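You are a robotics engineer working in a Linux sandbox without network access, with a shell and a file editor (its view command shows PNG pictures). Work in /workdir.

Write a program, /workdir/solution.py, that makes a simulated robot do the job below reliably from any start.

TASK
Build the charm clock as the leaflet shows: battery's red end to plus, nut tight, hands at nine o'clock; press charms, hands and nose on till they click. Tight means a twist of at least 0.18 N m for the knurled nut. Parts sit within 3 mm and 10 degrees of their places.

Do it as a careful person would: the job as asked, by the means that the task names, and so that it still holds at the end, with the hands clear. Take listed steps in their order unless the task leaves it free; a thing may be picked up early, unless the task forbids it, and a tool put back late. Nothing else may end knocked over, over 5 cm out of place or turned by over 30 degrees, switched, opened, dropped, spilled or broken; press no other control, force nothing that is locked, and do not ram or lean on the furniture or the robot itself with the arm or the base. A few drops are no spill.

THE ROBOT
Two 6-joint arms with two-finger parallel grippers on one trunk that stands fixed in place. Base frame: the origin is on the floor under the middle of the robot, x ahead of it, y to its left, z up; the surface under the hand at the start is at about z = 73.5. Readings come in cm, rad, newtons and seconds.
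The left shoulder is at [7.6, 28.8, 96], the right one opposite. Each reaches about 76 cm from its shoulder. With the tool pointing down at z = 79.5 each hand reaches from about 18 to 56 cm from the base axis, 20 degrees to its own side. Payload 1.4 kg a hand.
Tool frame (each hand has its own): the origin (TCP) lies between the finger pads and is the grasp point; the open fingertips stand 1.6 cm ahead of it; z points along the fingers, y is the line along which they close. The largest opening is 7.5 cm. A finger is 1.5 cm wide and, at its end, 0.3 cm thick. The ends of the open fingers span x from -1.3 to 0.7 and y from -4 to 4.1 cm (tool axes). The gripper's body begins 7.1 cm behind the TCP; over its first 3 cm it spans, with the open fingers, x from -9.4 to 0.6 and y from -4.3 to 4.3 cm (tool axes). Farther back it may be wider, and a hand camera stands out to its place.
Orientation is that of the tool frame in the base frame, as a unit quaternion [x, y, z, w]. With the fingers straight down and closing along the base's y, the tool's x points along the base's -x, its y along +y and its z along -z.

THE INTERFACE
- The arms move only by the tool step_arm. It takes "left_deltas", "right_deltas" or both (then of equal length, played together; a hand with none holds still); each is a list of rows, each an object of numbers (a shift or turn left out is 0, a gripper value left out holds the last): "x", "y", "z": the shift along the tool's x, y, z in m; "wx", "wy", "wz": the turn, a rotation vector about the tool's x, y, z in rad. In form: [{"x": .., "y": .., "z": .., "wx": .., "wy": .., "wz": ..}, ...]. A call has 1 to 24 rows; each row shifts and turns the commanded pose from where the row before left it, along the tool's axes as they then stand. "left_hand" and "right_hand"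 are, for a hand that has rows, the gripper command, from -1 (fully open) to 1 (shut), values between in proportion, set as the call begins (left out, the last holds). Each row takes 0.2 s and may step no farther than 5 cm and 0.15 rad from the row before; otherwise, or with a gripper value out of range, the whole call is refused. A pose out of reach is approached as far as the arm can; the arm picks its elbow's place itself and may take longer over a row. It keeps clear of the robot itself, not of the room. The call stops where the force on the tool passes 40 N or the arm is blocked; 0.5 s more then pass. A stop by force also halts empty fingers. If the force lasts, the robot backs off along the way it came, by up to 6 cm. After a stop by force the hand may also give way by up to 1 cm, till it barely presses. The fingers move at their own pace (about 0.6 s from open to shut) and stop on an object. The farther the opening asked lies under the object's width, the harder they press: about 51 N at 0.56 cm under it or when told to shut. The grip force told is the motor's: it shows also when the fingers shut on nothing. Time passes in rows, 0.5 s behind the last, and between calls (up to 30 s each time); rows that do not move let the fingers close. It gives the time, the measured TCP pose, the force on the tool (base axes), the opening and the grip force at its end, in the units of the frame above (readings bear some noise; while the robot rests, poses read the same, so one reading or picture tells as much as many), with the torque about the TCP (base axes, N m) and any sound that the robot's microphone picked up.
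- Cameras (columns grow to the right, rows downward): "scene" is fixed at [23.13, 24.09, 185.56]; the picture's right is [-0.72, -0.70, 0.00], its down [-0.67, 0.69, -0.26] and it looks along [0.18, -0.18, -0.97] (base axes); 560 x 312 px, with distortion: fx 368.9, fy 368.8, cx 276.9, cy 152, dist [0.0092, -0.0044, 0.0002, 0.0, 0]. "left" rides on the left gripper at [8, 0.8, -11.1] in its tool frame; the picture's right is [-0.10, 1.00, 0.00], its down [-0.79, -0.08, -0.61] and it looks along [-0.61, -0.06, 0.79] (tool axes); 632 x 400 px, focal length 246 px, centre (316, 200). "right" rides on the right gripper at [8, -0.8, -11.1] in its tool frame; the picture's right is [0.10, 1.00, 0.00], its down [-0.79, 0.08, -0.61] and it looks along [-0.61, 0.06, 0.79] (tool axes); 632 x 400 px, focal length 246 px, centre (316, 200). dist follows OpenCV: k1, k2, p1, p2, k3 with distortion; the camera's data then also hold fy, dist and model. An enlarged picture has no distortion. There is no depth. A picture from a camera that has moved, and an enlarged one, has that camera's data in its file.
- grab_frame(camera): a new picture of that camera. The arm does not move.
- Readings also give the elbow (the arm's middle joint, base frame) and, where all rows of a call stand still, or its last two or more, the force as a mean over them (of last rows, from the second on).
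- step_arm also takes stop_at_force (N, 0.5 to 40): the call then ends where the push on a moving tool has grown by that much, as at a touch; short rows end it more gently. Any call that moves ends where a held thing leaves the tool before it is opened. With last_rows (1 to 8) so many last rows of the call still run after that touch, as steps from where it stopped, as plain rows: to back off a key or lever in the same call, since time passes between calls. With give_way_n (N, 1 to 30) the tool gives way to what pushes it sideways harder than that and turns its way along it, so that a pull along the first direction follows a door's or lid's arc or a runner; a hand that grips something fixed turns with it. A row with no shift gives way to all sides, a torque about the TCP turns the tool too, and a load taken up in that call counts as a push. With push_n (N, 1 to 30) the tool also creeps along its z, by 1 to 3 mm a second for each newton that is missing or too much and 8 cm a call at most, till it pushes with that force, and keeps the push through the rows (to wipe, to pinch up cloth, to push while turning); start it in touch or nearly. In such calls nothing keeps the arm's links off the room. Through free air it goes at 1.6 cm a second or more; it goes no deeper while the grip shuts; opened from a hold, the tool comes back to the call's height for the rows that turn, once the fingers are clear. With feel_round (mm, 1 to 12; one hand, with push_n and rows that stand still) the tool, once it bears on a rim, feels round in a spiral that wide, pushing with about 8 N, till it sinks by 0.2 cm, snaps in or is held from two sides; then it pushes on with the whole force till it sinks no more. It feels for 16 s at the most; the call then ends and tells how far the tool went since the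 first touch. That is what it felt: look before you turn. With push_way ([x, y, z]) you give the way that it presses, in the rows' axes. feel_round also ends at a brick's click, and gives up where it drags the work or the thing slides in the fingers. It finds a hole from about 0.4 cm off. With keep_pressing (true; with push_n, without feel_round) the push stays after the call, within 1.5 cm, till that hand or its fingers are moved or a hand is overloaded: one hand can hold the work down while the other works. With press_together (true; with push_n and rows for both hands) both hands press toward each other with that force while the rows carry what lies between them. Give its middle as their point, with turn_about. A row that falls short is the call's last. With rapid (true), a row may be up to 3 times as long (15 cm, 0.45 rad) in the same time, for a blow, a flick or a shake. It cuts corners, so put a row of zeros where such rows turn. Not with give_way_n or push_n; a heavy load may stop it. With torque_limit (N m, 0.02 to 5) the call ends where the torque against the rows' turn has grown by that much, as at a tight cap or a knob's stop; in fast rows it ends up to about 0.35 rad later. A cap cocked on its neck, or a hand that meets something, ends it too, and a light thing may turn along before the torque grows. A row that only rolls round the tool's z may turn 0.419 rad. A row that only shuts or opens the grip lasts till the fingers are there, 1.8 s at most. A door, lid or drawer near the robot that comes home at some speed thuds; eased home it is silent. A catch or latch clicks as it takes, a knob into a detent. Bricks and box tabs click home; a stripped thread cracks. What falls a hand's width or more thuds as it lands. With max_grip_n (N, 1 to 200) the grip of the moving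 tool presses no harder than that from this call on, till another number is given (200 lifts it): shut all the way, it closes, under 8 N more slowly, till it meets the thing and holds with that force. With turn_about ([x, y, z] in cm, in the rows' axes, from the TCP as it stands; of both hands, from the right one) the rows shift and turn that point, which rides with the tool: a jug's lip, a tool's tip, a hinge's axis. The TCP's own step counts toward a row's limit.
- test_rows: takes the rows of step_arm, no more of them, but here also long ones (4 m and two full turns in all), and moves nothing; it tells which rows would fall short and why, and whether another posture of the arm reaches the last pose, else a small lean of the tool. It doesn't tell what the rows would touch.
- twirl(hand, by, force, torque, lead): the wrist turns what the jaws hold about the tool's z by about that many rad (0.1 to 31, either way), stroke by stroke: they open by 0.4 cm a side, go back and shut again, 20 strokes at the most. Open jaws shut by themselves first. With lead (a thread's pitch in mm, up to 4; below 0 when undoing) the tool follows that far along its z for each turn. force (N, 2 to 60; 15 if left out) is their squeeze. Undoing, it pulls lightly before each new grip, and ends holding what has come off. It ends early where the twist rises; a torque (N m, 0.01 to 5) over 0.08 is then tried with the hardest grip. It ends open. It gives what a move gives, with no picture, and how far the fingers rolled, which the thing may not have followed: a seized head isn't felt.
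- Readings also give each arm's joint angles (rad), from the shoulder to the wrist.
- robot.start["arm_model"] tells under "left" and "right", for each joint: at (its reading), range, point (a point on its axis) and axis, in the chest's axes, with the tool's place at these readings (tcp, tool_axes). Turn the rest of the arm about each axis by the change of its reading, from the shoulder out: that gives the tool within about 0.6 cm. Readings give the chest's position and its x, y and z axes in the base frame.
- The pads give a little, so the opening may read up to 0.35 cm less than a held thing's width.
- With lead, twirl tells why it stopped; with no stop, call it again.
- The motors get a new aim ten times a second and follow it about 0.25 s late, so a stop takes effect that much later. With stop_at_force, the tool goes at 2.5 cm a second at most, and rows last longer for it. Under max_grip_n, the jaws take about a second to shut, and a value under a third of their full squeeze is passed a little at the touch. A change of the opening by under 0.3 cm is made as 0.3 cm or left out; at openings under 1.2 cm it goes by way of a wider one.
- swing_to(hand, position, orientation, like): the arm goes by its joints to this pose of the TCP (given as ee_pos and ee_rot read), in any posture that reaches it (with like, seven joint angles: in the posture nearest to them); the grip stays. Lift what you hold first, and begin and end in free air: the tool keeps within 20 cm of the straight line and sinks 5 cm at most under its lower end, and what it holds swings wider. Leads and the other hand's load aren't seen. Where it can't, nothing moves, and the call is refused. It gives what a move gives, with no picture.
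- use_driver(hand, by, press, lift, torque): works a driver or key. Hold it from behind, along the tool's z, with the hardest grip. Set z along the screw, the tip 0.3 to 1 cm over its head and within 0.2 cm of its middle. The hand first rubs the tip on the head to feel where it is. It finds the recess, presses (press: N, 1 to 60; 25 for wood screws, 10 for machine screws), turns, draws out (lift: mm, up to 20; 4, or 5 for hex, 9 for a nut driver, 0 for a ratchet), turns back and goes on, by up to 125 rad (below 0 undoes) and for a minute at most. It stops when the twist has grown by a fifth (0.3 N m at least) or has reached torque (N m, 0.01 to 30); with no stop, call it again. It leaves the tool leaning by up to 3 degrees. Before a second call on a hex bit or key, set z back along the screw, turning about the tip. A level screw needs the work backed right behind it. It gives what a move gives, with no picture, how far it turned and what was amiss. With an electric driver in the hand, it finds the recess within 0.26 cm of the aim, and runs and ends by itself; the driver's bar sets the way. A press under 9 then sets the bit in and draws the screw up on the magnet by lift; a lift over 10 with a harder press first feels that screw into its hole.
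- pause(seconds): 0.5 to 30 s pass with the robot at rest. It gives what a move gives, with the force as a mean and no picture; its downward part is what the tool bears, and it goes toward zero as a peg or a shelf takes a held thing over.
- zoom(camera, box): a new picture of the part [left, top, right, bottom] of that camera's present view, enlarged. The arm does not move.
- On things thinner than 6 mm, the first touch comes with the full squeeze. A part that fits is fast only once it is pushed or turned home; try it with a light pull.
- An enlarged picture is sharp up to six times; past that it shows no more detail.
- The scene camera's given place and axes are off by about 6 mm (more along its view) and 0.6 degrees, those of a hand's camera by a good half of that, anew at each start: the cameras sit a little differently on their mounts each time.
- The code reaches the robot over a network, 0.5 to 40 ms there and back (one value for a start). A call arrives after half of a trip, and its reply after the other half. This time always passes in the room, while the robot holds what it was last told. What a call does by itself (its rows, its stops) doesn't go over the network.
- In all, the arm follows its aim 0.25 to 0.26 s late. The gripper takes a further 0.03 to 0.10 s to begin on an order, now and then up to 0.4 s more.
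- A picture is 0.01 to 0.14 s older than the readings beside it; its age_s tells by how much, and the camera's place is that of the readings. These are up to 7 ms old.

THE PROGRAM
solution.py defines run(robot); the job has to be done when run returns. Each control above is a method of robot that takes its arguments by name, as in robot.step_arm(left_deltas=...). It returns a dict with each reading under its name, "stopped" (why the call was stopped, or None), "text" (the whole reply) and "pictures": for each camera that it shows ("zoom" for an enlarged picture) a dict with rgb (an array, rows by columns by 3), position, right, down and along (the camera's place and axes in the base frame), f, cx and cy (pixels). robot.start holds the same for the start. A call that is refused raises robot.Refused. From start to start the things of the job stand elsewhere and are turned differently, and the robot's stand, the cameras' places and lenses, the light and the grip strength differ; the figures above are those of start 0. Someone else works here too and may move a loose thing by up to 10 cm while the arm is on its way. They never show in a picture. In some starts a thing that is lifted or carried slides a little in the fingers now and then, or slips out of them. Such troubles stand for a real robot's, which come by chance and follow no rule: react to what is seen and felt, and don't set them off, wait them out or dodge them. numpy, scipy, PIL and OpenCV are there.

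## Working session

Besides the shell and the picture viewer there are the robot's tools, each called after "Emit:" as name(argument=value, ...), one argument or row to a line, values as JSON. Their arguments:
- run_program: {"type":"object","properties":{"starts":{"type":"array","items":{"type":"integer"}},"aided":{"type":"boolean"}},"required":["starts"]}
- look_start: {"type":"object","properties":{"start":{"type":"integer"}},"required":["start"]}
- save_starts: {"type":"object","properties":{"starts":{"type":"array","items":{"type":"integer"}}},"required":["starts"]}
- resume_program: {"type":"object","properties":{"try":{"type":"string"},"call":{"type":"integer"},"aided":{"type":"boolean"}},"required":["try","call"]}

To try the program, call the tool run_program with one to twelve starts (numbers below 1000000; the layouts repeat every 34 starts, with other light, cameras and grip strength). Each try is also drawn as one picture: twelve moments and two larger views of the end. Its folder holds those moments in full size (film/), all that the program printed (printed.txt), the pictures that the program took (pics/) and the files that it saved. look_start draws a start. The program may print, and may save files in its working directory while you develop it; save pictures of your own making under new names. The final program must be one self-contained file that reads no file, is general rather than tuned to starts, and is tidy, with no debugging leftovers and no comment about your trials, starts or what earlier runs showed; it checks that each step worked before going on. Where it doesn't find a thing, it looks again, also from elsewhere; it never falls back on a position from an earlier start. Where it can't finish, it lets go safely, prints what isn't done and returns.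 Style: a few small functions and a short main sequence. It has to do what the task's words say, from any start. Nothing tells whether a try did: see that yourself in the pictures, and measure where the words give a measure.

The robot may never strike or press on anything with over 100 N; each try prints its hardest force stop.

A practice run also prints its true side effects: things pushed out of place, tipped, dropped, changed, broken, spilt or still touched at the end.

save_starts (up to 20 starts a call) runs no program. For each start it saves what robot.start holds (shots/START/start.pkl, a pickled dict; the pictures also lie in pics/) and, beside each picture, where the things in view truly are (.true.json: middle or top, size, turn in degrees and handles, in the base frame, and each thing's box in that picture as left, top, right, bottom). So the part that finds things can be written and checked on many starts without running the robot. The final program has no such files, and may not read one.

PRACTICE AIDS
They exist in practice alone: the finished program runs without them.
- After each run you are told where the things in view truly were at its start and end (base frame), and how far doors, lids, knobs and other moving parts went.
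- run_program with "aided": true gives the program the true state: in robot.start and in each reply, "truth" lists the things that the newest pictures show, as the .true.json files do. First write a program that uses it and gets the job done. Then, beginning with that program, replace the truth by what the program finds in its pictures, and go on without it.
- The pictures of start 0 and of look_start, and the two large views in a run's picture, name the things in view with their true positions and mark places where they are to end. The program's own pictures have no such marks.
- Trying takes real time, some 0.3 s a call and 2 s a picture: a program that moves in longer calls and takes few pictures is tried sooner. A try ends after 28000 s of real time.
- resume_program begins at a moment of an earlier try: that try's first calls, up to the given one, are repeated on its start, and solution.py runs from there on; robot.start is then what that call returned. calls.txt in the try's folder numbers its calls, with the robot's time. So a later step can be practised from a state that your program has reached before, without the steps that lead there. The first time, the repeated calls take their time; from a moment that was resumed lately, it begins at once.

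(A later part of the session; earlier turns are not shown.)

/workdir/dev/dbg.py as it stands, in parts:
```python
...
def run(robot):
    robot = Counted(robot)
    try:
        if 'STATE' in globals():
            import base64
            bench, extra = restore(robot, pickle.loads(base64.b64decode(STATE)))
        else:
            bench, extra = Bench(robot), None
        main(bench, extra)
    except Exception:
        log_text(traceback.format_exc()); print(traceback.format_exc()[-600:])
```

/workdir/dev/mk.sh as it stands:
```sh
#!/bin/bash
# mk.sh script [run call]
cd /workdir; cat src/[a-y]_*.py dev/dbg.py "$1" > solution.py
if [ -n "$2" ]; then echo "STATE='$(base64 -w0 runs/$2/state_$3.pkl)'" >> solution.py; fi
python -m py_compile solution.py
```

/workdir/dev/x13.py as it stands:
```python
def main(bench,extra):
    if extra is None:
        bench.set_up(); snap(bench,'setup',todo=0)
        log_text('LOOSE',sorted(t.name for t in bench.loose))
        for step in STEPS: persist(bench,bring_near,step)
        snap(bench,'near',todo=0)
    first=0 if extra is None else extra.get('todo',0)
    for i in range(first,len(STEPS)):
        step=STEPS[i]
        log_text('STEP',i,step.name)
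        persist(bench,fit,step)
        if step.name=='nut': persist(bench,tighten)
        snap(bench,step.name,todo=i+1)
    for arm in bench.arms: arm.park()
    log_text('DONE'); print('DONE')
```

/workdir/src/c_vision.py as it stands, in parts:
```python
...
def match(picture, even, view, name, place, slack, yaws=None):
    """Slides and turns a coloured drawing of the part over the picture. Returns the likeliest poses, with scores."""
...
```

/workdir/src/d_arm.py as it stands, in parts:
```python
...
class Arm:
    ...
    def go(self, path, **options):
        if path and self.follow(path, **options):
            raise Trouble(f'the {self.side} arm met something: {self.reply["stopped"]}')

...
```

View /tmp/a.png

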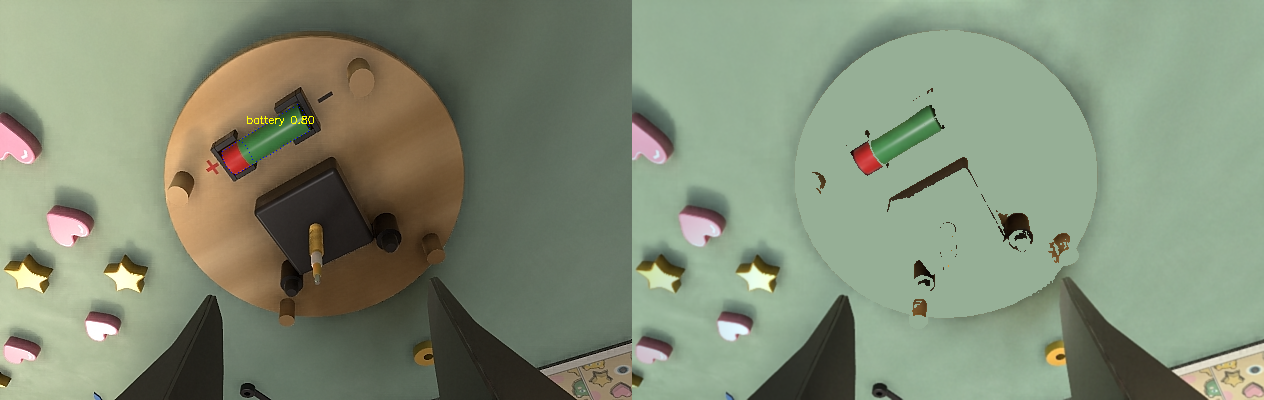

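```bash
cd /workdir; sed -i 's/for step in STEPS: persist(bench,bring_near,step)/for step in STEPS[2:]: persist(bench,bring_near,step)/' dev/x13.py; sed -i 's/print(traceback.format_exc()\[-600:\])/print(traceback.format_exc().strip().split("\\n")[-1][:150])/' dev/dbg.py; dev/mk.sh dev/x13.py; df -h /workdir | tail -1
```

```text
/dev/vda        252G  3.7G   78G   5% /
```

Emit:
run_program(
  starts=[0,1,4,5,6,7,8,9,10,11,12,13],
  aided=true,
)

```text
start 0: the program ran to its end; ended at 922 s after 440 calls; force stops 1, the hardest at 40 N; side effects: none; picture: runs/029_start0/film.png
truly, at the start (base frame, cm): bear face dial middle [50.0, 30.9, 74.3], turned 17.0 degrees; clock battery middle [59.3, 7.2, 74.2], turned 167.0 degrees; knurled nut middle [61.0, -7.0, 73.9], turned -95.0 degrees; red bear charm middle [37.0, -28.5, 74.0], turned -106.0 degrees; pink heart charm middle [31.0, -3.9, 74.0], turned -55.0 degrees; gold star charm middle [63.7, -17.3, 74.0], turned -113.0 degrees; yellow bear charm middle [44.7, -45.6, 74.0], turned 15.0 degrees; gold star charm middle [31.7, -35.4, 74.0], turned -55.0 degrees; pink heart charm middle [47.1, -29.4, 74.0], turned -62.0 degrees; blue bear charm middle [27.3, -14.8, 74.0], turned -23.0 degrees; pink heart charm middle [41.0, -21.0, 74.0], turned -95.0 degrees; gold star charm middle [31.2, -29.7, 74.0], turned 100.0 degrees; green bear charm middle [50.9, -13.5, 74.0], turned -71.0 degrees; gold star charm middle [53.3, -36.4, 74.0], turned -90.0 degrees; pink heart charm middle [42.0, -13.2, 74.0], turned -116.0 degrees; hour hand middle [47.1, -21.0, 73.9], turned -83.0 degrees
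truly, at the end (base frame, cm): bear face dial middle [42.2, -0.8, 77.4], turned -77.0 degrees; knurled nut middle [42.2, -0.8, 78.7], turned -135.0 degrees; red bear charm middle [37.0, -28.5, 74.0], turned -106.0 degrees; pink heart charm middle [31.0, -3.9, 74.0], turned -55.0 degrees; gold star charm middle [63.7, -17.3, 74.0], turned -113.0 degrees; yellow bear charm middle [44.7, -45.6, 74.0], turned 15.0 degrees; gold star charm middle [31.7, -35.4, 74.0], turned -55.0 degrees; pink heart charm middle [47.1, -29.4, 74.0], turned -62.0 degrees; blue bear charm middle [27.3, -14.8, 74.0], turned -23.0 degrees; pink heart charm middle [41.0, -21.0, 74.0], turned -95.0 degrees; gold star charm middle [31.2, -29.7, 74.0], turned 100.0 degrees; green bear charm middle [30.3, 8.1, 74.0], turned -45.0 degrees; gold star charm middle [53.3, -36.4, 74.0], turned -90.0 degrees; pink heart charm middle [42.0, -13.2, 74.0], turned -116.0 degrees; hour hand middle [47.1, -21.0, 73.9], turned -83.0 degrees; minute hand middle [60.9, -32.0, 73.9], turned 43.0 degrees
<run_path>.Trouble: the clock is not to be seen

start 1: the program ran to its end; ended at 1946 s after 1227 calls; force stops 0; side effects: clock charm6 is still touched; picture: runs/029_start1/film.png
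truly, at the start (base frame, cm): bear face dial middle [46.5, 41.1, 74.3], turned -49.0 degrees; clock battery middle [70.0, 21.7, 74.2], turned -96.0 degrees; knurled nut middle [68.9, 11.7, 73.9], turned 171.0 degrees; red bear charm middle [44.0, -22.5, 74.0], turned -108.0 degrees; pink heart charm middle [43.5, -4.9, 74.0], turned -89.0 degrees; gold star charm middle [48.8, -4.9, 74.0], turned -90.0 degrees; yellow bear charm middle [35.8, -29.7, 74.0], turned -76.0 degrees; gold star charm middle [38.0, -15.2, 74.0], turned -177.0 degrees; pink heart charm middle [49.7, -19.5, 74.0], turned -104.0 degrees; blue bear charm middle [32.2, -1.2, 74.0], turned 17.0 degrees; pink heart charm middle [51.2, -10.9, 74.0], turned -90.0 degrees; gold star charm middle [45.0, -11.1, 74.0], turned -171.0 degrees; green bear charm middle [57.4, -5.8, 74.0], turned -115.0 degrees; gold star charm middle [51.1, -25.6, 74.0], turned -53.0 degrees; pink heart charm middle [38.3, -3.0, 74.0], turned -127.0 degrees; hour hand middle [66.9, -5.8, 73.9], turned -173.0 degrees
truly, at the end (base frame, cm): bear face dial middle [50.2, 10.2, 77.4], turned -91.0 degrees; knurled nut middle [50.1, 10.1, 78.7], turned 113.0 degrees; red bear charm middle [44.0, -22.5, 74.0], turned -108.0 degrees; pink heart charm middle [43.5, -4.9, 74.0], turned -89.0 degrees; gold star charm middle [48.8, -4.9, 74.0], turned -90.0 degrees; yellow bear charm middle [35.8, -29.7, 74.0], turned -76.0 degrees; gold star charm middle [38.0, -15.2, 74.0], turned -177.0 degrees; pink heart charm middle [49.7, -19.5, 74.0], turned -104.0 degrees; blue bear charm middle [42.0, 10.5, 79.2], turned -91.0 degrees; pink heart charm middle [51.2, -10.9, 74.0], turned -90.0 degrees; gold star charm middle [45.0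, -11.1, 74.0], turned -171.0 degrees; green bear charm middle [50.4, 18.5, 77.8], turned -92.0 degrees; gold star charm middle [51.1, -25.6, 74.0], turned -53.0 degrees; pink heart charm middle [38.3, -3.0, 74.0], turned -127.0 degrees; hour hand middle [66.9, -5.8, 73.9], turned -173.0 degrees; minute hand middle [60.8, -21.5, 73.9], turned 62.0 degrees
<run_path>.Trouble: the blue bear does not go on

start 4: the program ran to its end; ended at 2960 s after 1891 calls; force stops 0; side effects: none; picture: runs/029_start4/film.png
truly, at the start (base frame, cm): bear face dial middle [43.1, 31.3, 74.3], turned -33.0 degrees; clock battery middle [64.2, 29.3, 74.2], turned 135.0 degrees; knurled nut middle [63.8, 7.8, 73.9], turned -104.0 degrees; red bear charm middle [28.8, -12.3, 74.0], turned 109.0 degrees; pink heart charm middle [33.9, -9.0, 74.0], turned -85.0 degrees; gold star charm middle [40.8, -10.8, 74.0], turned 8.0 degrees; yellow bear charm middle [29.7, -32.1, 74.0], turned 60.0 degrees; gold star charm middle [35.9, -33.5, 74.0], turned 118.0 degrees; pink heart charm middle [49.3, -28.0, 74.0], turned -123.0 degrees; blue bear charm middle [39.7, -21.0, 74.0], turned -71.0 degrees; pink heart charm middle [47.5, -20.0, 74.0], turned -104.0 degrees; gold star charm middle [43.4, -27.5, 74.0], turned 79.0 degrees; green bear charm middle [53.9, -12.2, 74.0], turned -74.0 degrees; gold star charm middle [53.0, -21.2, 74.0], turned -78.0 degrees; pink heart charm middle [31.2, 1.5, 74.0], turned -74.0 degrees; hour hand middle [48.3, -6.8, 73.9], turned 176.0 degrees
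truly, at the end (base frame, cm): bear face dial middle [45.2, 5.2, 77.4], turned -93.0 degrees; knurled nut middle [45.1, 5.1, 78.7], turned -173.0 degrees; red bear charm middle [53.5, 4.7, 77.8], turned -93.0 degrees; pink heart charm middle [52.0, 0.6, 77.8], turned -93.0 degrees; gold star charm middle [49.7, 12.2, 77.8], turned -21.0 degrees; yellow bear charm middle [44.8, -3.1, 77.9], turned -93.0 degrees; gold star charm middle [41.3, 12.5, 77.8], turned 123.0 degrees; pink heart charm middle [37.7, 1.4, 77.8], turned -93.0 degrees; blue bear charm middle [36.9, 5.6, 77.8], turned -93.0 degrees; pink heart charm middle [38.1, 9.7, 77.8], turned -94.0 degrees; gold star charm middle [40.7, -1.8, 77.8], turned -93.0 degrees; green bear charm middle [45.7, 13.4, 77.8], turned -93.0 degrees; gold star charm middle [48.7, -2.3, 77.7], turned 123.0 degrees; pink heart charm middle [52.5, 8.9, 77.7], turned -94.0 degrees; hour hand middle [45.2, 6.8, 79.8], turned -93.0 degrees; minute hand middle [47.9, 4.9, 80.8], turned -93.0 degrees
DONE

start 5: the program ran to its end; ended at 2779 s after 1829 calls; force stops 1, the hardest at 40 N; side effects: clock charm0 is still touched; picture: runs/029_start5/film.png
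truly, at the start (base frame, cm): bear face dial middle [44.0, 30.6, 74.3], turned 159.0 degrees; clock battery middle [69.5, 20.6, 74.2], turned 121.0 degrees; knurled nut middle [64.4, 6.7, 73.9], turned 28.0 degrees; red bear charm middle [38.7, -12.3, 74.0], turned -77.0 degrees; pink heart charm middle [45.3, -12.7, 74.0], turned -82.0 degrees; gold star charm middle [54.7, -19.0, 74.0], turned -149.0 degrees; yellow bear charm middle [56.4, -41.7, 74.0], turned 11.0 degrees; gold star charm middle [37.1, -29.8, 74.0], turned -123.0 degrees; pink heart charm middle [49.0, -22.3, 74.0], turned -74.0 degrees; blue bear charm middle [32.7, -10.4, 74.0], turned -104.0 degrees; pink heart charm middle [41.5, -18.8, 74.0], turned -95.0 degrees; gold star charm middle [37.4, -24.5, 74.0], turned -72.0 degrees; green bear charm middle [54.6, -9.5, 74.0], turned -9.0 degrees; gold star charm middle [41.1, -35.2, 74.0], turned 153.0 degrees; pink heart charm middle [49.8, -13.0, 74.0], turned -95.0 degrees; hour hand middle [63.9, -11.8, 73.9], turned 64.0 degrees
truly, at the end (base frame, cm): bear face dial middle [50.2, 4.4, 77.4], turned -94.0 degrees; clock battery middle [44.6, 4.8, 75.5], turned -95.0 degrees; knurled nut middle [50.1, 4.4, 78.7], turned 9.0 degrees; red bear charm middle [57.7, 4.1, 78.2], turned -94.0 degrees; pink heart charm middle [45.3, -12.7, 74.0], turned -82.0 degrees; gold star charm middle [54.7, -19.0, 74.0], turned -149.0 degrees; yellow bear charm middle [49.7, -3.9, 77.8], turned -93.0 degrees; gold star charm middle [37.1, -29.8, 74.0], turned -123.0 degrees; pink heart charm middle [49.0, -22.3, 74.0], turned -74.0 degrees; blue bear charm middle [42.0, 5.0, 77.9], turned -94.0 degrees; pink heart charm middle [41.5, -18.8, 74.0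], turned -95.0 degrees; gold star charm middle [37.4, -24.5, 74.0], turned -72.0 degrees; green bear charm middle [50.8, 12.7, 77.8], turned -94.0 degrees; gold star charm middle [41.1, -35.2, 74.0], turned 153.0 degrees; pink heart charm middle [49.8, -13.0, 74.0], turned -95.0 degrees; hour hand middle [63.9, -11.8, 73.9], turned 64.0 degrees
<run_path>.Trouble: the red bear does not go on

start 6: the program ran to its end; ended at 2903 s after 1917 calls; force stops 0; side effects: none; picture: runs/029_start6/film.png
truly, at the start (base frame, cm): bear face dial middle [51.1, 36.4, 74.3], turned -6.0 degrees; clock battery middle [57.8, 14.8, 74.2], turned -92.0 degrees; knurled nut middle [67.6, 1.9, 73.9], turned 70.0 degrees; red bear charm middle [39.9, -26.8, 74.0], turned -73.0 degrees; pink heart charm middle [39.0, -10.2, 74.0], turned -57.0 degrees; gold star charm middle [55.8, -8.4, 74.0], turned -96.0 degrees; yellow bear charm middle [24.1, -25.7, 74.0], turned 122.0 degrees; gold star charm middle [39.3, -38.5, 74.0], turned -101.0 degrees; pink heart charm middle [53.2, -26.6, 74.0], turned -66.0 degrees; blue bear charm middle [21.7, -2.3, 74.0], turned -152.0 degrees; pink heart charm middle [46.6, -19.4, 74.0], turned -83.0 degrees; gold star charm middle [30.8, -26.2, 74.0], turned -46.0 degrees; green bear charm middle [62.3, 0.5, 74.0], turned -163.0 degrees; gold star charm middle [56.4, -33.5, 74.0], turned 25.0 degrees; pink heart charm middle [43.7, -13.3, 74.0], turned -80.0 degrees; hour hand middle [61.7, -5.8, 73.9], turned 97.0 degrees
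truly, at the end (base frame, cm): bear face dial middle [44.9, 4.8, 77.4], turned -100.0 degrees; knurled nut middle [44.9, 4.9, 78.7], turned -39.0 degrees; red bear charm middle [53.1, 3.4, 77.8], turned -100.0 degrees; pink heart charm middle [52.6, 7.7, 77.8], turned -100.0 degrees; gold star charm middle [42.2, 12.6, 77.8], turned -100.0 degrees; yellow bear charm middle [43.5, -3.4, 77.8], turned -100.0 degrees; gold star charm middle [39.6, -1.7, 77.8], turned -173.0 degrees; pink heart charm middle [37.0, 2.0, 77.8], turned -99.0 degrees; blue bear charm middle [36.8, 6.3, 77.8], turned -100.0 degrees; pink heart charm middle [38.5, 10.2, 77.8], turned -100.0 degrees; gold star charm middle [47.6, -2.9, 77.8], turned 44.0 degrees; green bear charm middle [46.4, 13.0, 77.8], turned -100.0 degrees; gold star charm middle [50.3, 11.3, 77.8], turned -29.0 degrees; pink heart charm middle [51.2, -0.5, 77.8], turned -100.0 degrees; hour hand middle [45.2, 6.6, 79.8], turned -100.0 degrees; minute hand middle [47.6, 4.4, 80.8], turned -100.0 degrees
DONE

start 7: the program ran to its end; ended at 2245 s after 1422 calls; force stops 1, the hardest at 40 N; side effects: none; picture: runs/029_start7/film.png
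truly, at the start (base frame, cm): bear face dial middle [51.6, 49.2, 74.3], turned 116.0 degrees; clock battery middle [62.3, 25.7, 74.2], turned 124.0 degrees; knurled nut middle [62.2, 3.6, 73.9], turned -43.0 degrees; red bear charm middle [33.0, -16.2, 74.0], turned -13.0 degrees; pink heart charm middle [38.1, 1.0, 74.0], turned -118.0 degrees; gold star charm middle [38.1, -5.2, 74.0], turned -114.0 degrees; yellow bear charm middle [26.0, -22.9, 74.0], turned -177.0 degrees; gold star charm middle [33.8, -26.7, 74.0], turned -109.0 degrees; pink heart charm middle [49.2, -17.8, 74.0], turned -69.0 degrees; blue bear charm middle [27.4, 4.1, 74.0], turned -113.0 degrees; pink heart charm middle [42.6, -11.3, 74.0], turned -77.0 degrees; gold star charm middle [29.4, -8.6, 74.0], turned -8.0 degrees; green bear charm middle [53.0, -0.6, 74.0], turned 65.0 degrees; gold star charm middle [41.3, -27.7, 74.0], turned 143.0 degrees; pink heart charm middle [44.6, -1.3, 74.0], turned -58.0 degrees; hour hand middle [48.6, -11.5, 73.9], turned -24.0 degrees
truly, at the end (base frame, cm): bear face dial middle [44.8, 15.2, 77.4], turned -94.0 degrees; knurled nut middle [44.8, 15.2, 78.7], turned -148.0 degrees; red bear charm middle [53.1, 14.7, 77.8], turned -94.0 degrees; pink heart charm middle [52.1, 18.9, 77.7], turned -95.0 degrees; gold star charm middle [49.3, 22.1, 77.8], turned 122.0 degrees; yellow bear charm middle [44.3, 7.0, 77.8], turned -94.0 degrees; gold star charm middle [40.2, 8.5, 77.8], turned -22.0 degrees; pink heart charm middle [37.2, 11.6, 77.8], turned -93.0 degrees; blue bear charm middle [36.6, 15.8, 77.8], turned -93.0 degrees; pink heart charm middle [51.6, 10.6, 77.8], turned -93.0 degrees; gold star charm middle [48.4, 7.9, 77.8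], turned -23.0 degrees; green bear charm middle [45.4, 23.5, 77.8], turned -94.0 degrees; gold star charm middle [41.0, 22.8, 77.8], turned 50.0 degrees; pink heart charm middle [37.8, 19.9, 77.8], turned -93.0 degrees; hour hand middle [44.9, 17.0, 79.8], turned -94.0 degrees; minute hand middle [47.5, 15.0, 80.8], turned -94.0 degrees
DONE

start 8: the program ran to its end; ended at 3590 s after 2367 calls; force stops 0; side effects: none; picture: runs/029_start8/film.png
truly, at the start (base frame, cm): bear face dial middle [42.0, 31.5, 74.3], turned 39.0 degrees; clock battery middle [61.0, 8.4, 74.2], turned 150.0 degrees; knurled nut middle [67.6, -6.3, 73.9], turned -16.0 degrees; red bear charm middle [45.7, -28.1, 74.0], turned 5.0 degrees; pink heart charm middle [51.8, -16.5, 74.0], turned -54.0 degrees; gold star charm middle [52.3, -27.3, 74.0], turned 81.0 degrees; yellow bear charm middle [30.5, -35.7, 74.0], turned 135.0 degrees; gold star charm middle [41.3, -37.9, 74.0], turned -64.0 degrees; pink heart charm middle [59.3, -27.8, 74.0], turned -116.0 degrees; blue bear charm middle [31.0, -22.6, 74.0], turned -107.0 degrees; pink heart charm middle [39.8, -17.8, 74.0], turned -116.0 degrees; gold star charm middle [40.8, -27.0, 74.0], turned -101.0 degrees; green bear charm middle [61.0, -3.8, 74.0], turned -42.0 degrees; gold star charm middle [57.0, -35.7, 74.0], turned -61.0 degrees; pink heart charm middle [46.5, -13.5, 74.0], turned -78.0 degrees; hour hand middle [62.4, -12.9, 73.9], turned 164.0 degrees
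truly, at the end (base frame, cm): bear face dial middle [45.9, 0.6, 77.4], turned -94.0 degrees; clock battery middle [40.3, 0.9, 75.5], turned -95.0 degrees; knurled nut middle [45.9, 0.6, 78.7], turned -132.0 degrees; red bear charm middle [54.2, 0.0, 77.8], turned -94.0 degrees; pink heart charm middle [38.3, -3.0, 77.8], turned -94.0 degrees; gold star charm middle [49.5, -6.7, 77.8], turned -22.0 degrees; yellow bear charm middle [45.3, -7.7, 77.8], turned -94.0 degrees; gold star charm middle [41.3, -6.3, 77.8], turned -94.0 degrees; pink heart charm middle [38.9, 5.3, 77.8], turned -95.0 degrees; blue bear charm middle [37.7, 1.2, 77.8], turned -93.0 degrees; pink heart charm middle [53.2, 4.2, 77.8], turned -94.0 degrees; gold star charm middle [42.3, 7.9, 77.8], turned -165.0 degrees; green bear charm middle [46.5, 8.9, 77.8], turned -94.0 degrees; gold star charm middle [50.6, 7.6, 77.8], turned -22.0 degrees; pink heart charm middle [52.7, -4.1, 77.8], turned -94.0 degrees; hour hand middle [46.0, 2.3, 79.8], turned -94.0 degrees
DONE

start 9: the program ran to its end; ended at 851 s after 380 calls; force stops 0; side effects: none; picture: runs/029_start9/film.png
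truly, at the start (base frame, cm): bear face dial middle [40.7, 32.2, 74.3], turned -78.0 degrees; clock battery middle [65.5, 18.1, 74.2], turned -157.0 degrees; knurled nut middle [63.7, -1.2, 73.9], turned 28.0 degrees; red bear charm middle [41.6, -27.3, 74.0], turned -100.0 degrees; pink heart charm middle [31.5, 1.8, 74.0], turned -105.0 degrees; gold star charm middle [53.6, -18.7, 74.0], turned -83.0 degrees; yellow bear charm middle [51.5, -26.3, 74.0], turned -98.0 degrees; gold star charm middle [42.6, -34.1, 74.0], turned -34.0 degrees; pink heart charm middle [58.4, -23.6, 74.0], turned -112.0 degrees; blue bear charm middle [37.5, -4.7, 74.0], turned -79.0 degrees; pink heart charm middle [39.7, -11.8, 74.0], turned -66.0 degrees; gold star charm middle [34.9, -20.8, 74.0], turned 40.0 degrees; green bear charm middle [57.9, -12.6, 74.0], turned 177.0 degrees; gold star charm middle [62.7, -31.3, 74.0], turned 78.0 degrees; pink heart charm middle [47.7, -15.3, 74.0], turned -89.0 degrees; hour hand middle [65.1, -11.5, 73.9], turned 13.0 degrees
truly, at the end (base frame, cm): bear face dial middle [50.7, 5.0, 77.4], turned -90.0 degrees; clock battery middle [45.2, 5.1, 75.5], turned -89.0 degrees; knurled nut middle [50.8, 5.0, 79.2], turned -60.0 degrees; red bear charm middle [41.6, -27.3, 74.0], turned -100.0 degrees; pink heart charm middle [31.5, 1.8, 74.0], turned -105.0 degrees; gold star charm middle [53.6, -18.7, 74.0], turned -83.0 degrees; yellow bear charm middle [51.5, -26.3, 74.0], turned -98.0 degrees; gold star charm middle [42.6, -34.1, 74.0], turned -34.0 degrees; pink heart charm middle [58.4, -23.6, 74.0], turned -112.0 degrees; blue bear charm middle [37.5, -4.7, 74.0], turned -79.0 degrees; pink heart charm middle [39.7, -11.8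, 74.0], turned -66.0 degrees; gold star charm middle [34.9, -20.8, 74.0], turned 40.0 degrees; green bear charm middle [57.9, -12.6, 74.0], turned 177.0 degrees; gold star charm middle [62.7, -31.3, 74.0], turned 78.0 degrees; pink heart charm middle [47.7, -15.3, 74.0], turned -89.0 degrees; hour hand middle [65.1, -11.5, 73.9], turned 13.0 degrees
IndexError: index 0 is out of bounds for axis 0 with size 0

start 10: the program ran to its end; ended at 1582 s after 1014 calls; force stops 0; side effects: clock charm9 is still touched; picture: runs/029_start10/film.png
truly, at the start (base frame, cm): bear face dial middle [29.9, 36.4, 74.3], turned 115.0 degrees; clock battery middle [58.2, 24.6, 74.2], turned 118.0 degrees; knurled nut middle [64.7, 18.5, 73.9], turned 148.0 degrees; red bear charm middle [30.9, -13.3, 74.0], turned 90.0 degrees; pink heart charm middle [37.1, -8.6, 74.0], turned -121.0 degrees; gold star charm middle [62.4, -2.6, 74.0], turned 153.0 degrees; yellow bear charm middle [30.3, -27.2, 74.0], turned 56.0 degrees; gold star charm middle [38.0, -29.7, 74.0], turned -63.0 degrees; pink heart charm middle [52.3, -18.0, 74.0], turned -84.0 degrees; blue bear charm middle [31.0, -3.9, 74.0], turned -63.0 degrees; pink heart charm middle [41.8, -13.4, 74.0], turned -94.0 degrees; gold star charm middle [44.9, -24.4, 74.0], turned 161.0 degrees; green bear charm middle [62.1, 6.6, 74.0], turned -78.0 degrees; gold star charm middle [48.1, -32.7, 74.0], turned 57.0 degrees; pink heart charm middle [49.0, -3.5, 74.0], turned -65.0 degrees; hour hand middle [54.3, -11.5, 73.9], turned 173.0 degrees
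truly, at the end (base frame, cm): bear face dial middle [45.8, 10.1, 77.4], turned -95.0 degrees; clock battery middle [40.2, 10.7, 75.4], turned -95.0 degrees; knurled nut middle [45.8, 10.1, 78.7], turned 12.0 degrees; red bear charm middle [30.9, -13.3, 74.0], turned 90.0 degrees; pink heart charm middle [37.1, -8.6, 74.0], turned -121.0 degrees; gold star charm middle [62.4, -2.6, 74.0], turned 153.0 degrees; yellow bear charm middle [30.3, -27.2, 74.0], turned 56.0 degrees; gold star charm middle [38.0, -29.7, 74.0], turned -63.0 degrees; pink heart charm middle [52.3, -18.0, 74.0], turned -84.0 degrees; blue bear charm middle [31.0, -3.9, 74.0], turned -63.0 degrees; pink heart charm middle [41.8, -13.4, 74.0], turned -94.0 degrees; gold star charm middle [44.9, -24.4, 74.0], turned 161.0 degrees; green bear charm middle [46.6, 18.4, 79.1], turned -95.0 degrees; gold star charm middle [48.1, -32.7, 74.0], turned 57.0 degrees; pink heart charm middle [49.0, -3.5, 74.0], turned -65.0 degrees; hour hand middle [54.3, -11.5, 73.9], turned 173.0 degrees
<run_path>.Trouble: the green bear does not go on

start 11: the program ran to its end; ended at 199 s after 91 calls; force stops 0; side effects: none; picture: runs/029_start11/film.png
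truly, at the start (base frame, cm): bear face dial middle [49.2, 32.1, 74.3], turned -13.0 degrees; clock battery middle [46.0, 14.7, 74.2], turned 90.0 degrees; knurled nut middle [62.7, -1.4, 73.9], turned -101.0 degrees; red bear charm middle [55.0, -23.5, 74.0], turned -115.0 degrees; pink heart charm middle [31.5, -9.5, 74.0], turned -108.0 degrees; gold star charm middle [52.6, -15.2, 74.0], turned 112.0 degrees; yellow bear charm middle [37.8, -36.3, 74.0], turned -114.0 degrees; gold star charm middle [48.6, -25.6, 74.0], turned -6.0 degrees; pink heart charm middle [38.9, -30.8, 74.0], turned -79.0 degrees; blue bear charm middle [29.3, -18.1, 74.0], turned -150.0 degrees; pink heart charm middle [40.5, -22.4, 74.0], turned -98.0 degrees; gold star charm middle [18.4, -15.6, 74.0], turned -124.0 degrees; green bear charm middle [60.1, -13.3, 74.0], turned -93.0 degrees; gold star charm middle [45.5, -45.2, 74.0], turned 112.0 degrees; pink heart charm middle [43.3, -15.9, 74.0], turned -78.0 degrees; hour hand middle [65.8, -18.8, 73.9], turned -76.0 degrees
truly, at the end (base frame, cm): bear face dial middle [49.2, 32.1, 74.3], turned -13.0 degrees; clock battery middle [46.0, 14.7, 74.2], turned 90.0 degrees; knurled nut middle [62.7, -1.4, 73.9], turned -101.0 degrees; red bear charm middle [55.0, -23.5, 74.0], turned -115.0 degrees; pink heart charm middle [31.5, -9.5, 74.0], turned -108.0 degrees; gold star charm middle [52.6, -15.2, 74.0], turned 112.0 degrees; yellow bear charm middle [37.8, -36.3, 74.0], turned -114.0 degrees; gold star charm middle [48.6, -25.6, 74.0], turned -6.0 degrees; pink heart charm middle [38.9, -30.8, 74.0], turned -79.0 degrees; blue bear charm middle [29.3, -18.1, 74.0], turned -150.0 degrees; pink heart charm middle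 [40.5, -22.4, 74.0], turned -98.0 degrees; gold star charm middle [18.4, -15.6, 74.0], turned -124.0 degrees; green bear charm middle [60.1, -13.3, 74.0], turned -93.0 degrees; gold star charm middle [45.5, -45.2, 74.0], turned 112.0 degrees; pink heart charm middle [43.3, -15.9, 74.0], turned -78.0 degrees; hour hand middle [65.8, -18.8, 73.9], turned -76.0 degrees
<run_path>.Trouble: the star is out of reach

start 12: the program ran to its end; ended at 445 s after 251 calls; force stops 0; side effects: none; picture: runs/029_start12/film.png
truly, at the start (base frame, cm): bear face dial middle [33.5, 38.1, 74.3], turned 72.0 degrees; clock battery middle [61.6, 11.9, 74.2], turned 165.0 degrees; knurled nut middle [55.0, 23.4, 73.9], turned -32.0 degrees; red bear charm middle [43.0, -21.4, 74.0], turned -107.0 degrees; pink heart charm middle [51.0, -4.8, 74.0], turned -113.0 degrees; gold star charm middle [53.9, -11.0, 74.0], turned -6.0 degrees; yellow bear charm middle [36.5, -32.8, 74.0], turned 49.0 degrees; gold star charm middle [38.6, -27.0, 74.0], turned 163.0 degrees; pink heart charm middle [54.6, -22.9, 74.0], turned -87.0 degrees; blue bear charm middle [26.1, 0.2, 74.0], turned -129.0 degrees; pink heart charm middle [56.0, -2.8, 74.0], turned -90.0 degrees; gold star charm middle [35.8, -19.6, 74.0], turned 10.0 degrees; green bear charm middle [62.3, 1.6, 74.0], turned -117.0 degrees; gold star charm middle [57.3, -38.2, 74.0], turned 29.0 degrees; pink heart charm middle [40.2, -6.2, 74.0], turned -122.0 degrees; hour hand middle [62.3, -8.3, 73.9], turned 105.0 degrees
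truly, at the end (base frame, cm): bear face dial middle [44.5, 9.5, 77.4], turned -101.0 degrees; knurled nut middle [54.7, 22.9, 73.9], turned -51.0 degrees; red bear charm middle [43.0, -21.4, 74.0], turned -107.0 degrees; pink heart charm middle [51.0, -4.8, 74.0], turned -113.0 degrees; gold star charm middle [53.9, -11.0, 74.0], turned -6.0 degrees; yellow bear charm middle [36.5, -32.8, 74.0], turned 49.0 degrees; gold star charm middle [38.6, -27.0, 74.0], turned 163.0 degrees; pink heart charm middle [54.6, -22.9, 74.0], turned -87.0 degrees; blue bear charm middle [26.1, 0.2, 74.0], turned -129.0 degrees; pink heart charm middle [56.0, -2.8, 74.0], turned -90.0 degrees; gold star charm middle [35.8, -19.6, 74.0], turned 10.0 degrees; green bear charm middle [62.3, 1.6, 74.0], turned -117.0 degrees; gold star charm middle [57.3, -38.2, 74.0], turned 29.0 degrees; pink heart charm middle [40.2, -6.2, 74.0], turned -122.0 degrees; hour hand middle [62.3, -8.3, 73.9], turned 105.0 degrees; minute hand middle [67.1, -17.0, 73.9], turned -130.0 degrees
<run_path>.Trouble: the clock is not to be seen

start 13: the program ran to its end; ended at 132 s after 54 calls; force stops 0; side effects: none; picture: runs/029_start13/film.png
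truly, at the start (base frame, cm): bear face dial middle [49.5, 49.3, 74.3], turned 106.0 degrees; clock battery middle [67.5, 31.6, 74.2], turned -6.0 degrees; knurled nut middle [67.4, 23.7, 73.9], turned -52.0 degrees; red bear charm middle [44.3, -1.2, 74.0], turned -95.0 degrees; pink heart charm middle [40.6, 5.1, 74.0], turned -101.0 degrees; gold star charm middle [66.5, -0.8, 74.0], turned -56.0 degrees; yellow bear charm middle [30.2, -7.6, 74.0], turned -60.0 degrees; gold star charm middle [34.9, -14.0, 74.0], turned -4.0 degrees; pink heart charm middle [61.3, -10.9, 74.0], turned -107.0 degrees; blue bear charm middle [38.8, -0.8, 74.0], turned -70.0 degrees; pink heart charm middle [48.3, -6.3, 74.0], turned -83.0 degrees; gold star charm middle [29.3, -1.8, 74.0], turned 134.0 degrees; green bear charm middle [70.8, 12.7, 74.0], turned -36.0 degrees; gold star charm middle [53.3, -20.0, 74.0], turned 177.0 degrees; pink heart charm middle [46.4, 5.8, 74.0], turned -79.0 degrees; hour hand middle [55.5, -1.1, 73.9], turned -168.0 degrees
truly, at the end (base frame, cm): bear face dial middle [49.5, 49.3, 74.3], turned 106.0 degrees; clock battery middle [67.5, 31.6, 74.2], turned -6.0 degrees; knurled nut middle [67.4, 23.7, 73.9], turned -52.0 degrees; red bear charm middle [44.3, -1.2, 74.0], turned -95.0 degrees; pink heart charm middle [40.6, 5.1, 74.0], turned -101.0 degrees; gold star charm middle [66.5, -0.8, 74.0], turned -56.0 degrees; yellow bear charm middle [30.2, -7.6, 74.0], turned -60.0 degrees; gold star charm middle [34.9, -14.0, 74.0], turned -4.0 degrees; pink heart charm middle [61.3, -10.9, 74.0], turned -107.0 degrees; blue bear charm middle [38.8, -0.8, 74.0], turned -70.0 degrees; pink heart charm middle [48.3, -6.3, 74.0], turned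 -83.0 degrees; gold star charm middle [29.3, -1.8, 74.0], turned 134.0 degrees; green bear charm middle [70.8, 12.7, 74.0], turned -36.0 degrees; gold star charm middle [53.3, -20.0, 74.0], turned 177.0 degrees; pink heart charm middle [46.4, 5.8, 74.0], turned -79.0 degrees; hour hand middle [55.5, -1.1, 73.9], turned -168.0 degrees
<run_path>.Trouble: the right arm could not be calibrated
```

```bash
cd /workdir/runs; cat > ../dev/sum.sh <<'E'
#!/bin/bash
# sum.sh runprefix
cd /workdir/runs
for r in $(ls -d $1_start* | sort -V); do echo -n "== $r: "; grep -E "TROUBLE|STEP|>>|DONE|Error" $r/text.txt | grep -v -E "torque grew|shut on nothing" | sed -E 's/stopped in row [0-9]+ \((l|r)[a-z]+ hand\)://; s/; the commanded.*//; s/\(the readings.*//; s/ +/ /g' | grep -v "met something" | awk '/STEP/{printf "%s%s ",$1,substr($4,1,3); next}{printf "{%s} ",substr($0,1,60)}'; echo; done
E
chmod +x ../dev/sum.sh; ../dev/sum.sh 029 | cut -c1-900
```

```text
== 029_start0: [88]bat [132]dia [162]nut {[181] >> the force on the tool passed its limit at 40 N } [374]gre {[406] TROUBLE the clock has moved} 
== 029_start1: [102]bat [143]dia [179]nut [399]gre {[571] TROUBLE the green bear does not go on} [605]blu {[752] TROUBLE the blue bear does not go on} {[912] TROUBLE the blue bear does not go on} {[1068] TROUBLE the blue bear does not go on} {[1227] TROUBLE the blue bear does not go on} 
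== 029_start4: [87]bat [129]dia [153]nut [364]gre [460]blu [487]yel [532]red {[687] TROUBLE the red bear does not go on} [737]hea [778]hea {[926] TROUBLE the heart does not go on} [966]hea [998]hea {[1119] TROUBLE the heart does not go on} [1156]sta [1188]sta {[1339] TROUBLE the star does not go on} [1379]sta {[1524] TROUBLE the star does not go on} {[1695] TROUBLE the star does not go on} [1734]sta [1762]hou [1818]min [1866]nos {[1891] DONE} 
== 029_start5: [111]bat [155]dia [188]nut [431]gre {[473] >> the force on the tool passed its limit at 40 N } {[587] TROUBLE the green bear does not go on} [635]blu [724]yel {[870] TROUBLE the yellow bear does not go on} {[1023] TROUBLE the yellow bear does not go on} {[1183] TROUBLE the yellow bear does not go on} [1234]red {[1274] >> the arm was blocked (hand on something outside)} {[1288] >> the arm was blocked (hand on something outside)} {[1302] >> the arm was blocked (hand on something outside)} {[1316] >> the arm was blocked (hand on something outside)} {[1330] >> the arm was blocked (hand on something outside)} {[1344] >> the arm was blocked (hand on something outside)} {[1357] >> the arm was blocked (hand on something outside)} {[1358] >> the arm was blocked (hand on something outside)} {[1373] >> the arm was blocked (hand on something outside)} {[1386] >> the arm was blocked (h
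== 029_start6: [83]bat [110]dia [139]nut [392]gre {[572] TROUBLE the green bear does not go on} {[743] TROUBLE the green bear does not go on} {[899] TROUBLE the green bear does not go on} [933]blu [958]yel [1059]red [1084]hea [1135]hea [1178]hea {[1307] TROUBLE the heart does not go on} [1390]hea [1432]sta [1492]sta [1562]sta [1595]sta {[1757] TROUBLE the star does not go on} [1798]hou [1846]min [1876]nos {[1917] DONE} 
== 029_start7: [81]bat [129]dia [171]nut [366]gre [418]blu {[441] >> the force on the tool passed its limit at 40 N } [459]yel [499]red {[657] TROUBLE the red bear does not go on} [707]hea [849]hea [879]hea [933]hea [966]sta [1010]sta [1043]sta [1100]sta [1192]hou [1266]min [1373]nos {[1422] DONE} 
== 029_start8: [85]bat [131]dia [196]nut [455]gre [547]blu [597]yel [671]red {[810] TROUBLE the red bear does not go on} {[965] TROUBLE the red bear does not go on} [1015]hea {[1163] TROUBLE the heart does not go on} {[1320] TROUBLE the heart does not go on} [1369]hea {[1514] TROUBLE the heart does not go on} [1555]hea [1582]hea {[1721] TROUBLE the heart does not go on} {[1875] TROUBLE the heart does not go on} [1924]sta {[1948] >> the arm was blocked} [1966]sta {[2105] TROUBLE the star does not go on} [2149]sta [2179]sta [2222]hou [2251]min [2311]nos {[2367] DONE} 
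== 029_start9: [103]bat [221]dia {[283] TROUBLE the dial could not be taken up} [352]nut {IndexError: index 0 is out of bounds for axis 0 with size 0} 
== 029_start10: [88]bat [136]dia [171]nut [374]gre {[555] TROUBLE the green bear does not go on} {[711] TROUBLE the green bear does not go on} {[862] TROUBLE the green bear does not go on} {[1014] TROUBLE the green bear does not go on} 
== 029_start11: {[84] TROUBLE the star is out of reach} {[87] TROUBLE the star is out of reach} {[89] TROUBLE the star is out of reach} {[91] TROUBLE the star is out of reach} forSTE 
== 029_start12: [84]bat [136]dia [185]nut {[220] TROUBLE the clock has moved} 
== 029_start13: 
```

```bash
cd /workdir/dev; cat > parse.py <<'E'
import re,glob,sys,numpy as np
np.set_printoptions(precision=2,suppress=True,linewidth=170)
def nums(s): return [float(x) for x in re.findall(r'-?\d+\.?\d*(?:e-?\d+)?',s)]
def parse(prefix):
    G=[]
    for f in sorted(glob.glob(f'/workdir/runs/{prefix}*/text.txt')):
        g=None; route=None; last_clock=[]
        for l in open(f):
            m=re.match(r'\[(\d+)\] +(.*)',l)
            if not m: continue
            c,t=int(m[1]),m[2]
            if t.startswith('route'): route=dict(name=re.match(r'route (.*?) \[',t)[1],side='left' if 'left' in t else 'right',final='final' in t,pitch=nums(t.split('pitch')[1])[0],width=nums(t.split('width')[1])[0]); rounds=[]
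            if t.startswith('round'): rounds.append(nums(t))
            if t.startswith('gripped'): g=dict(route,run=f.split('/')[-2],call=c,opening=nums(t)[0],tries=[],rounds=rounds,err=None,dz=0); G.append(g)
            if g is None: continue
            if t.startswith('grasp error'): g['err']=np.array(nums(t))
            if t.startswith('held') and g['err'] is not None:
                parts=re.findall(r'\[(.*?)\]',t)
                g['share']=max(nums(parts[0]))
                if g['share']>0.25: g['dz']-=nums(parts[1])[2]
            if t.startswith('near'): near=np.array(nums(t)[:3]); nearc=None
            if t.startswith('clock'): last_clock.append(np.array(nums(t)[:4]))
            if t.startswith('touch'): touch=np.array(nums(t)[:3]); F=nums(t.split('F')[1])[2]; pre=last_clock[-1] if last_clock else None
            if t.startswith('MISS'):
                v=[np.array(nums(x)) for x in re.findall(r'\[(.*?)\]',t)]
                g['tries'].append(dict(call=c,aim=v[0],miss=v[1],tool=v[2],click=False,touch=touch,F=F,near=near,pre=pre,at=last_clock[-1],depth=g['err'][2]+g['dz'] if g['err'] is not None else 0,pressed=False,share=g.get('share')))
            if t.startswith('press') and g['tries']: g['tries'][-1]['pressed']=True; g['tries'][-1]['click']|='True' in t; g['tries'][-1]['push']=nums(t)[0]
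            if t.startswith('SNAP') and g['tries']: g['tries'][-1]['click']=True
    return G
E
python - <<'E'
from parse import *
G=parse('029')
for kind in ('bear','heart','star'):
    print(kind)
    rows=[(g['tries'][0]['depth'],g['pitch'],g['width'],len(g['tries']),g['tries'][-1]['click'],g['side'][0],np.median([t['miss'][2] for t in g['tries']])) for g in G if kind in g['name'] and g['tries']]
    for ok in (True,False):
        print('  ',ok,' '.join(f"{r[0]+0.46:.2f}/{r[1]:.0f}°/w{r[2]:.1f}/n{r[3]}/h{r[6]:.1f}" for r in sorted(rows) if r[4]==ok))
E
```

```text
bear
   True 0.36/6°/w3.2/n1/h1.1 0.39/0°/w3.2/n2/h2.1 0.40/0°/w3.2/n3/h3.2 0.42/0°/w3.2/n1/h1.3 0.43/0°/w3.2/n2/h2.3 0.45/0°/w2.4/n4/h2.6 0.46/18°/w3.2/n1/h0.5 0.47/24°/w3.2/n1/h1.1 0.47/6°/w3.2/n2/h1.6 0.49/6°/w3.2/n1/h0.9 0.49/24°/w3.2/n1/h0.6 0.50/0°/w3.2/n2/h2.2 0.51/6°/w3.2/n1/h0.9 0.52/0°/w3.2/n1/h1.2 0.53/30°/w3.2/n1/h0.9 0.55/0°/w3.2/n1/h1.4 0.55/0°/w3.2/n5/h3.3 0.56/-12°/w3.2/n1/h0.6 0.65/12°/w3.2/n1/h0.8 0.99/0°/w3.2/n4/h-2.8
   False 0.08/0°/w3.2/n9/h3.1 0.15/12°/w3.2/n9/h2.7 0.17/18°/w3.2/n9/h2.2 0.19/30°/w3.2/n9/h2.5 0.21/0°/w3.2/n9/h3.0 0.24/0°/w3.2/n9/h1.6 0.26/0°/w3.2/n9/h2.8 0.26/0°/w3.2/n9/h1.4 0.27/12°/w3.2/n9/h1.9 0.28/0°/w3.2/n9/h1.7 0.29/0°/w3.2/n9/h1.8 0.29/12°/w3.2/n9/h2.2 0.29/30°/w3.2/n9/h2.6 0.29/0°/w3.2/n9/h2.7 0.31/0°/w3.2/n9/h3.1 0.32/6°/w3.2/n9/h2.2 0.33/24°/w3.2/n9/h1.6 0.33/30°/w3.2/n9/h2.1 0.35/0°/w3.2/n9/h3.3 0.36/24°/w3.2/n9/h2.2 0.36/24°/w3.2/n9/h1.8 0.38/6°/w3.2/n9/h1.2 0.43/0°/w3.2/n9/h3.4 0.45/30°/w3.2/n9/h2.4
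heart
   True 0.25/0°/w2.4/n9/h2.9 0.31/-6°/w2.4/n3/h4.1 0.32/0°/w2.4/n1/h2.2 0.32/12°/w2.4/n2/h1.3 0.33/12°/w2.4/n2/h2.9 0.36/0°/w2.4/n4/h4.2 0.37/12°/w2.4/n1/h2.4 0.41/18°/w2.4/n1/h1.2 0.42/18°/w2.4/n1/h3.5 0.42/18°/w2.4/n2/h2.4 0.43/18°/w2.4/n2/h3.0 0.43/24°/w2.4/n1/h1.5 0.44/0°/w2.4/n1/h2.5 0.47/18°/w2.4/n1/h1.7 0.50/12°/w2.4/n1/h2.5 0.65/18°/w2.4/n1/h2.2
   False 0.15/24°/w2.4/n9/h2.9 0.16/18°/w2.4/n9/h3.5 0.16/0°/w2.4/n9/h7.4 0.19/24°/w2.4/n9/h2.1 0.22/18°/w2.4/n9/h3.2 0.22/18°/w2.4/n9/h3.3 0.23/0°/w2.4/n9/h5.2 0.26/24°/w2.4/n9/h2.8
star
   True 0.35/0°/w2.9/n1/h1.6 0.38/0°/w2.9/n1/h1.9 0.40/0°/w2.9/n3/h3.6 0.43/12°/w2.9/n1/h2.4 0.48/0°/w2.9/n1/h1.8 0.50/0°/w2.9/n1/h1.4 0.50/0°/w2.9/n1/h2.3 0.50/18°/w2.9/n1/h1.4 0.52/0°/w2.9/n2/h2.5 0.52/18°/w2.9/n1/h3.6 0.54/0°/w2.9/n1/h1.0 0.54/0°/w2.9/n1/h0.9 0.60/0°/w2.9/n3/h3.4 0.61/0°/w2.9/n4/h1.7 0.61/12°/w2.9/n2/h2.3 0.65/24°/w2.9/n2/h2.0
   False 0.08/-6°/w2.9/n9/h2.4 0.14/0°/w2.9/n9/h2.8 0.27/0°/w2.9/n9/h1.9 0.27/0°/w2.9/n9/h1.9 0.28/0°/w2.9/n9/h1.0
```

```bash
cd /workdir/dev; python - <<'E'
from parse import *
G=parse('029')
print('closing: seen z before -> after')
for kind in ('bear','heart','star','nut','hand','nose','battery','dial'):
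    S=[g for g in G if kind in g['name'] and g['err'] is not None and g['rounds']]
    d=np.array([[g['rounds'][-1][-1],g['err'][2],g['err'][2]-g['rounds'][-1][-1],len(g['rounds']),(g['tries'][0]['depth']-g['err'][2]) if g['tries'] else np.nan] for g in S])
    print(kind,len(S),'before',d[:,0].mean().round(2),'change',np.percentile(d[:,2],[10,25,50,75,90]),'rounds',d[:,3].mean().round(1),'later',np.nanpercentile(d[:,4],[10,50,90]))
print('first tries: miss in tool frame (x forward), by pitch')
for lo,hi in((-30,-1),(0,0),(6,12),(18,54)):
    T=[g['tries'][0] for g in G if g['tries'] and lo<=g['pitch']<=hi and g['name'] not in('dial',)]
    if T: v=np.array([t['tool'] for t in T]); print(lo,hi,len(T),np.median(v,0),1.48*np.median(abs(v-np.median(v,0)),0))
T=[t for g in G for t in g['tries'][1:] if g['name']!='dial']; v=np.array([t['tool'] for t in T]); print('later',len(T),np.median(v,0),1.48*np.median(abs(v-np.median(v,0)),0))
v=np.array([t['pre'][1:]*10 for g in G for t in g['tries'] if g['name']!='dial']); print('locate shift just above',np.median(v,0),1.48*np.median(abs(v-np.median(v,0)),0))
v=np.array([t['at'][1:]*10 for g in G for t in g['tries'] if g['name']!='dial']); print('locate shift at touch',np.median(v,0),1.48*np.median(abs(v-np.median(v,0)),0))
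v=np.array([t['touch'] for g in G for t in g['tries'][:1] if g['name']!='dial']); print('reading at touch',np.median(v,0),1.48*np.median(abs(v-np.median(v,0)),0))
for kind in ('bear','heart','star','hour','minute','nose','nut','battery'):
    T=[t for g in G for t in g['tries'] if kind in g['name'] and (t['depth']>-0.06 or kind not in('bear','heart','star'))]
    print(kind,'ok',np.sort([norm for t in T if t['click'] for norm in [np.hypot(*t['miss'][:2])]]).round(1)[::2],'\n     no',np.sort([np.hypot(*t['miss'][:2]) for t in T if not t['click']]).round(1)[::2])
E
```

```text
closing: seen z before -> after
bear 56 before 0.02 change [-0.2  -0.14 -0.08 -0.02  0.  ] rounds 2.5 later [-0.04  0.    0.04]
heart 24 before -0.01 change [-0.24 -0.18 -0.11 -0.03  0.01] rounds 1.8 later [-0.06 -0.01  0.05]
star 24 before 0.03 change [-0.3  -0.2  -0.1   0.    0.07] rounds 2.3 later [-0.03  0.05  0.09]
nut 23 before -0.04 change [-0.08 -0.05 -0.02 -0.    0.02] rounds 2.5 later [0.   0.02 0.04]
hand 14 before -0.03 change [-0.08 -0.06 -0.03 -0.    0.03] rounds 2.4 later [-0.01  0.03  0.05]
nose 6 before 0.06 change [-0.29 -0.21 -0.14 -0.03  0.03] rounds 2.3 later [-0.18 -0.11 -0.03]
battery 19 before -0.04 change [-0.16 -0.08 -0.04  0.    0.01] rounds 1.5 later [-0.05 -0.04 -0.02]
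dial 10 before 0.01 change [-0.14 -0.14 -0.12 -0.1  -0.04] rounds 1.9 later [-0.01  0.    0.  ]
first tries: miss in tool frame (x forward), by pitch
-30 -1 5 [-0.2   0.04  3.11] [0.34 0.49 3.77]
0 0 52 [-0.31  0.22  2.58] [0.5  0.5  1.39]
6 12 27 [0.08 0.03 2.61] [0.96 0.95 1.97]
18 54 36 [ 0.54 -0.11  2.24] [0.7  0.45 1.75]
later 352 [ 0.12 -0.01  2.57] [1.32 0.64 0.97]
locate shift just above [ 0.   0.1 -0.2] [0.44 0.44 0.44]
locate shift at touch [ 0.   -0.45 -1.7 ] [0.59 0.67 0.74]
reading at touch [ 0.   -0.25  1.05] [0.89 1.11 1.26]
bear ok [0.1 0.4 0.4 0.5 0.5 0.6 0.8 1. ] 
     no [0.5 1.6 2.2 2.8 3.  3.2 4.2 4.6 5.4]
heart ok [0.1 0.6 1.  2.7] 
     no [2.8]
star ok [0.4 0.4 0.5 0.5 0.6 0.9 2.9] 
     no [2.4 2.9 3.4 4.2]
hour ok [0.4 0.7] 
     no [2.4]
minute ok [0.6 0.8] 
     no [1.9 4.4]
nose ok [0.1 1.6] 
     no [3.2]
nut ok [0.3 0.6 0.6 0.7 0.8 0.8] 
     no [0.6 2.4 2.7 3.8 4.6 5.9]
battery ok [0.2 0.5 0.8 2.2 3.5] 
     no []
```

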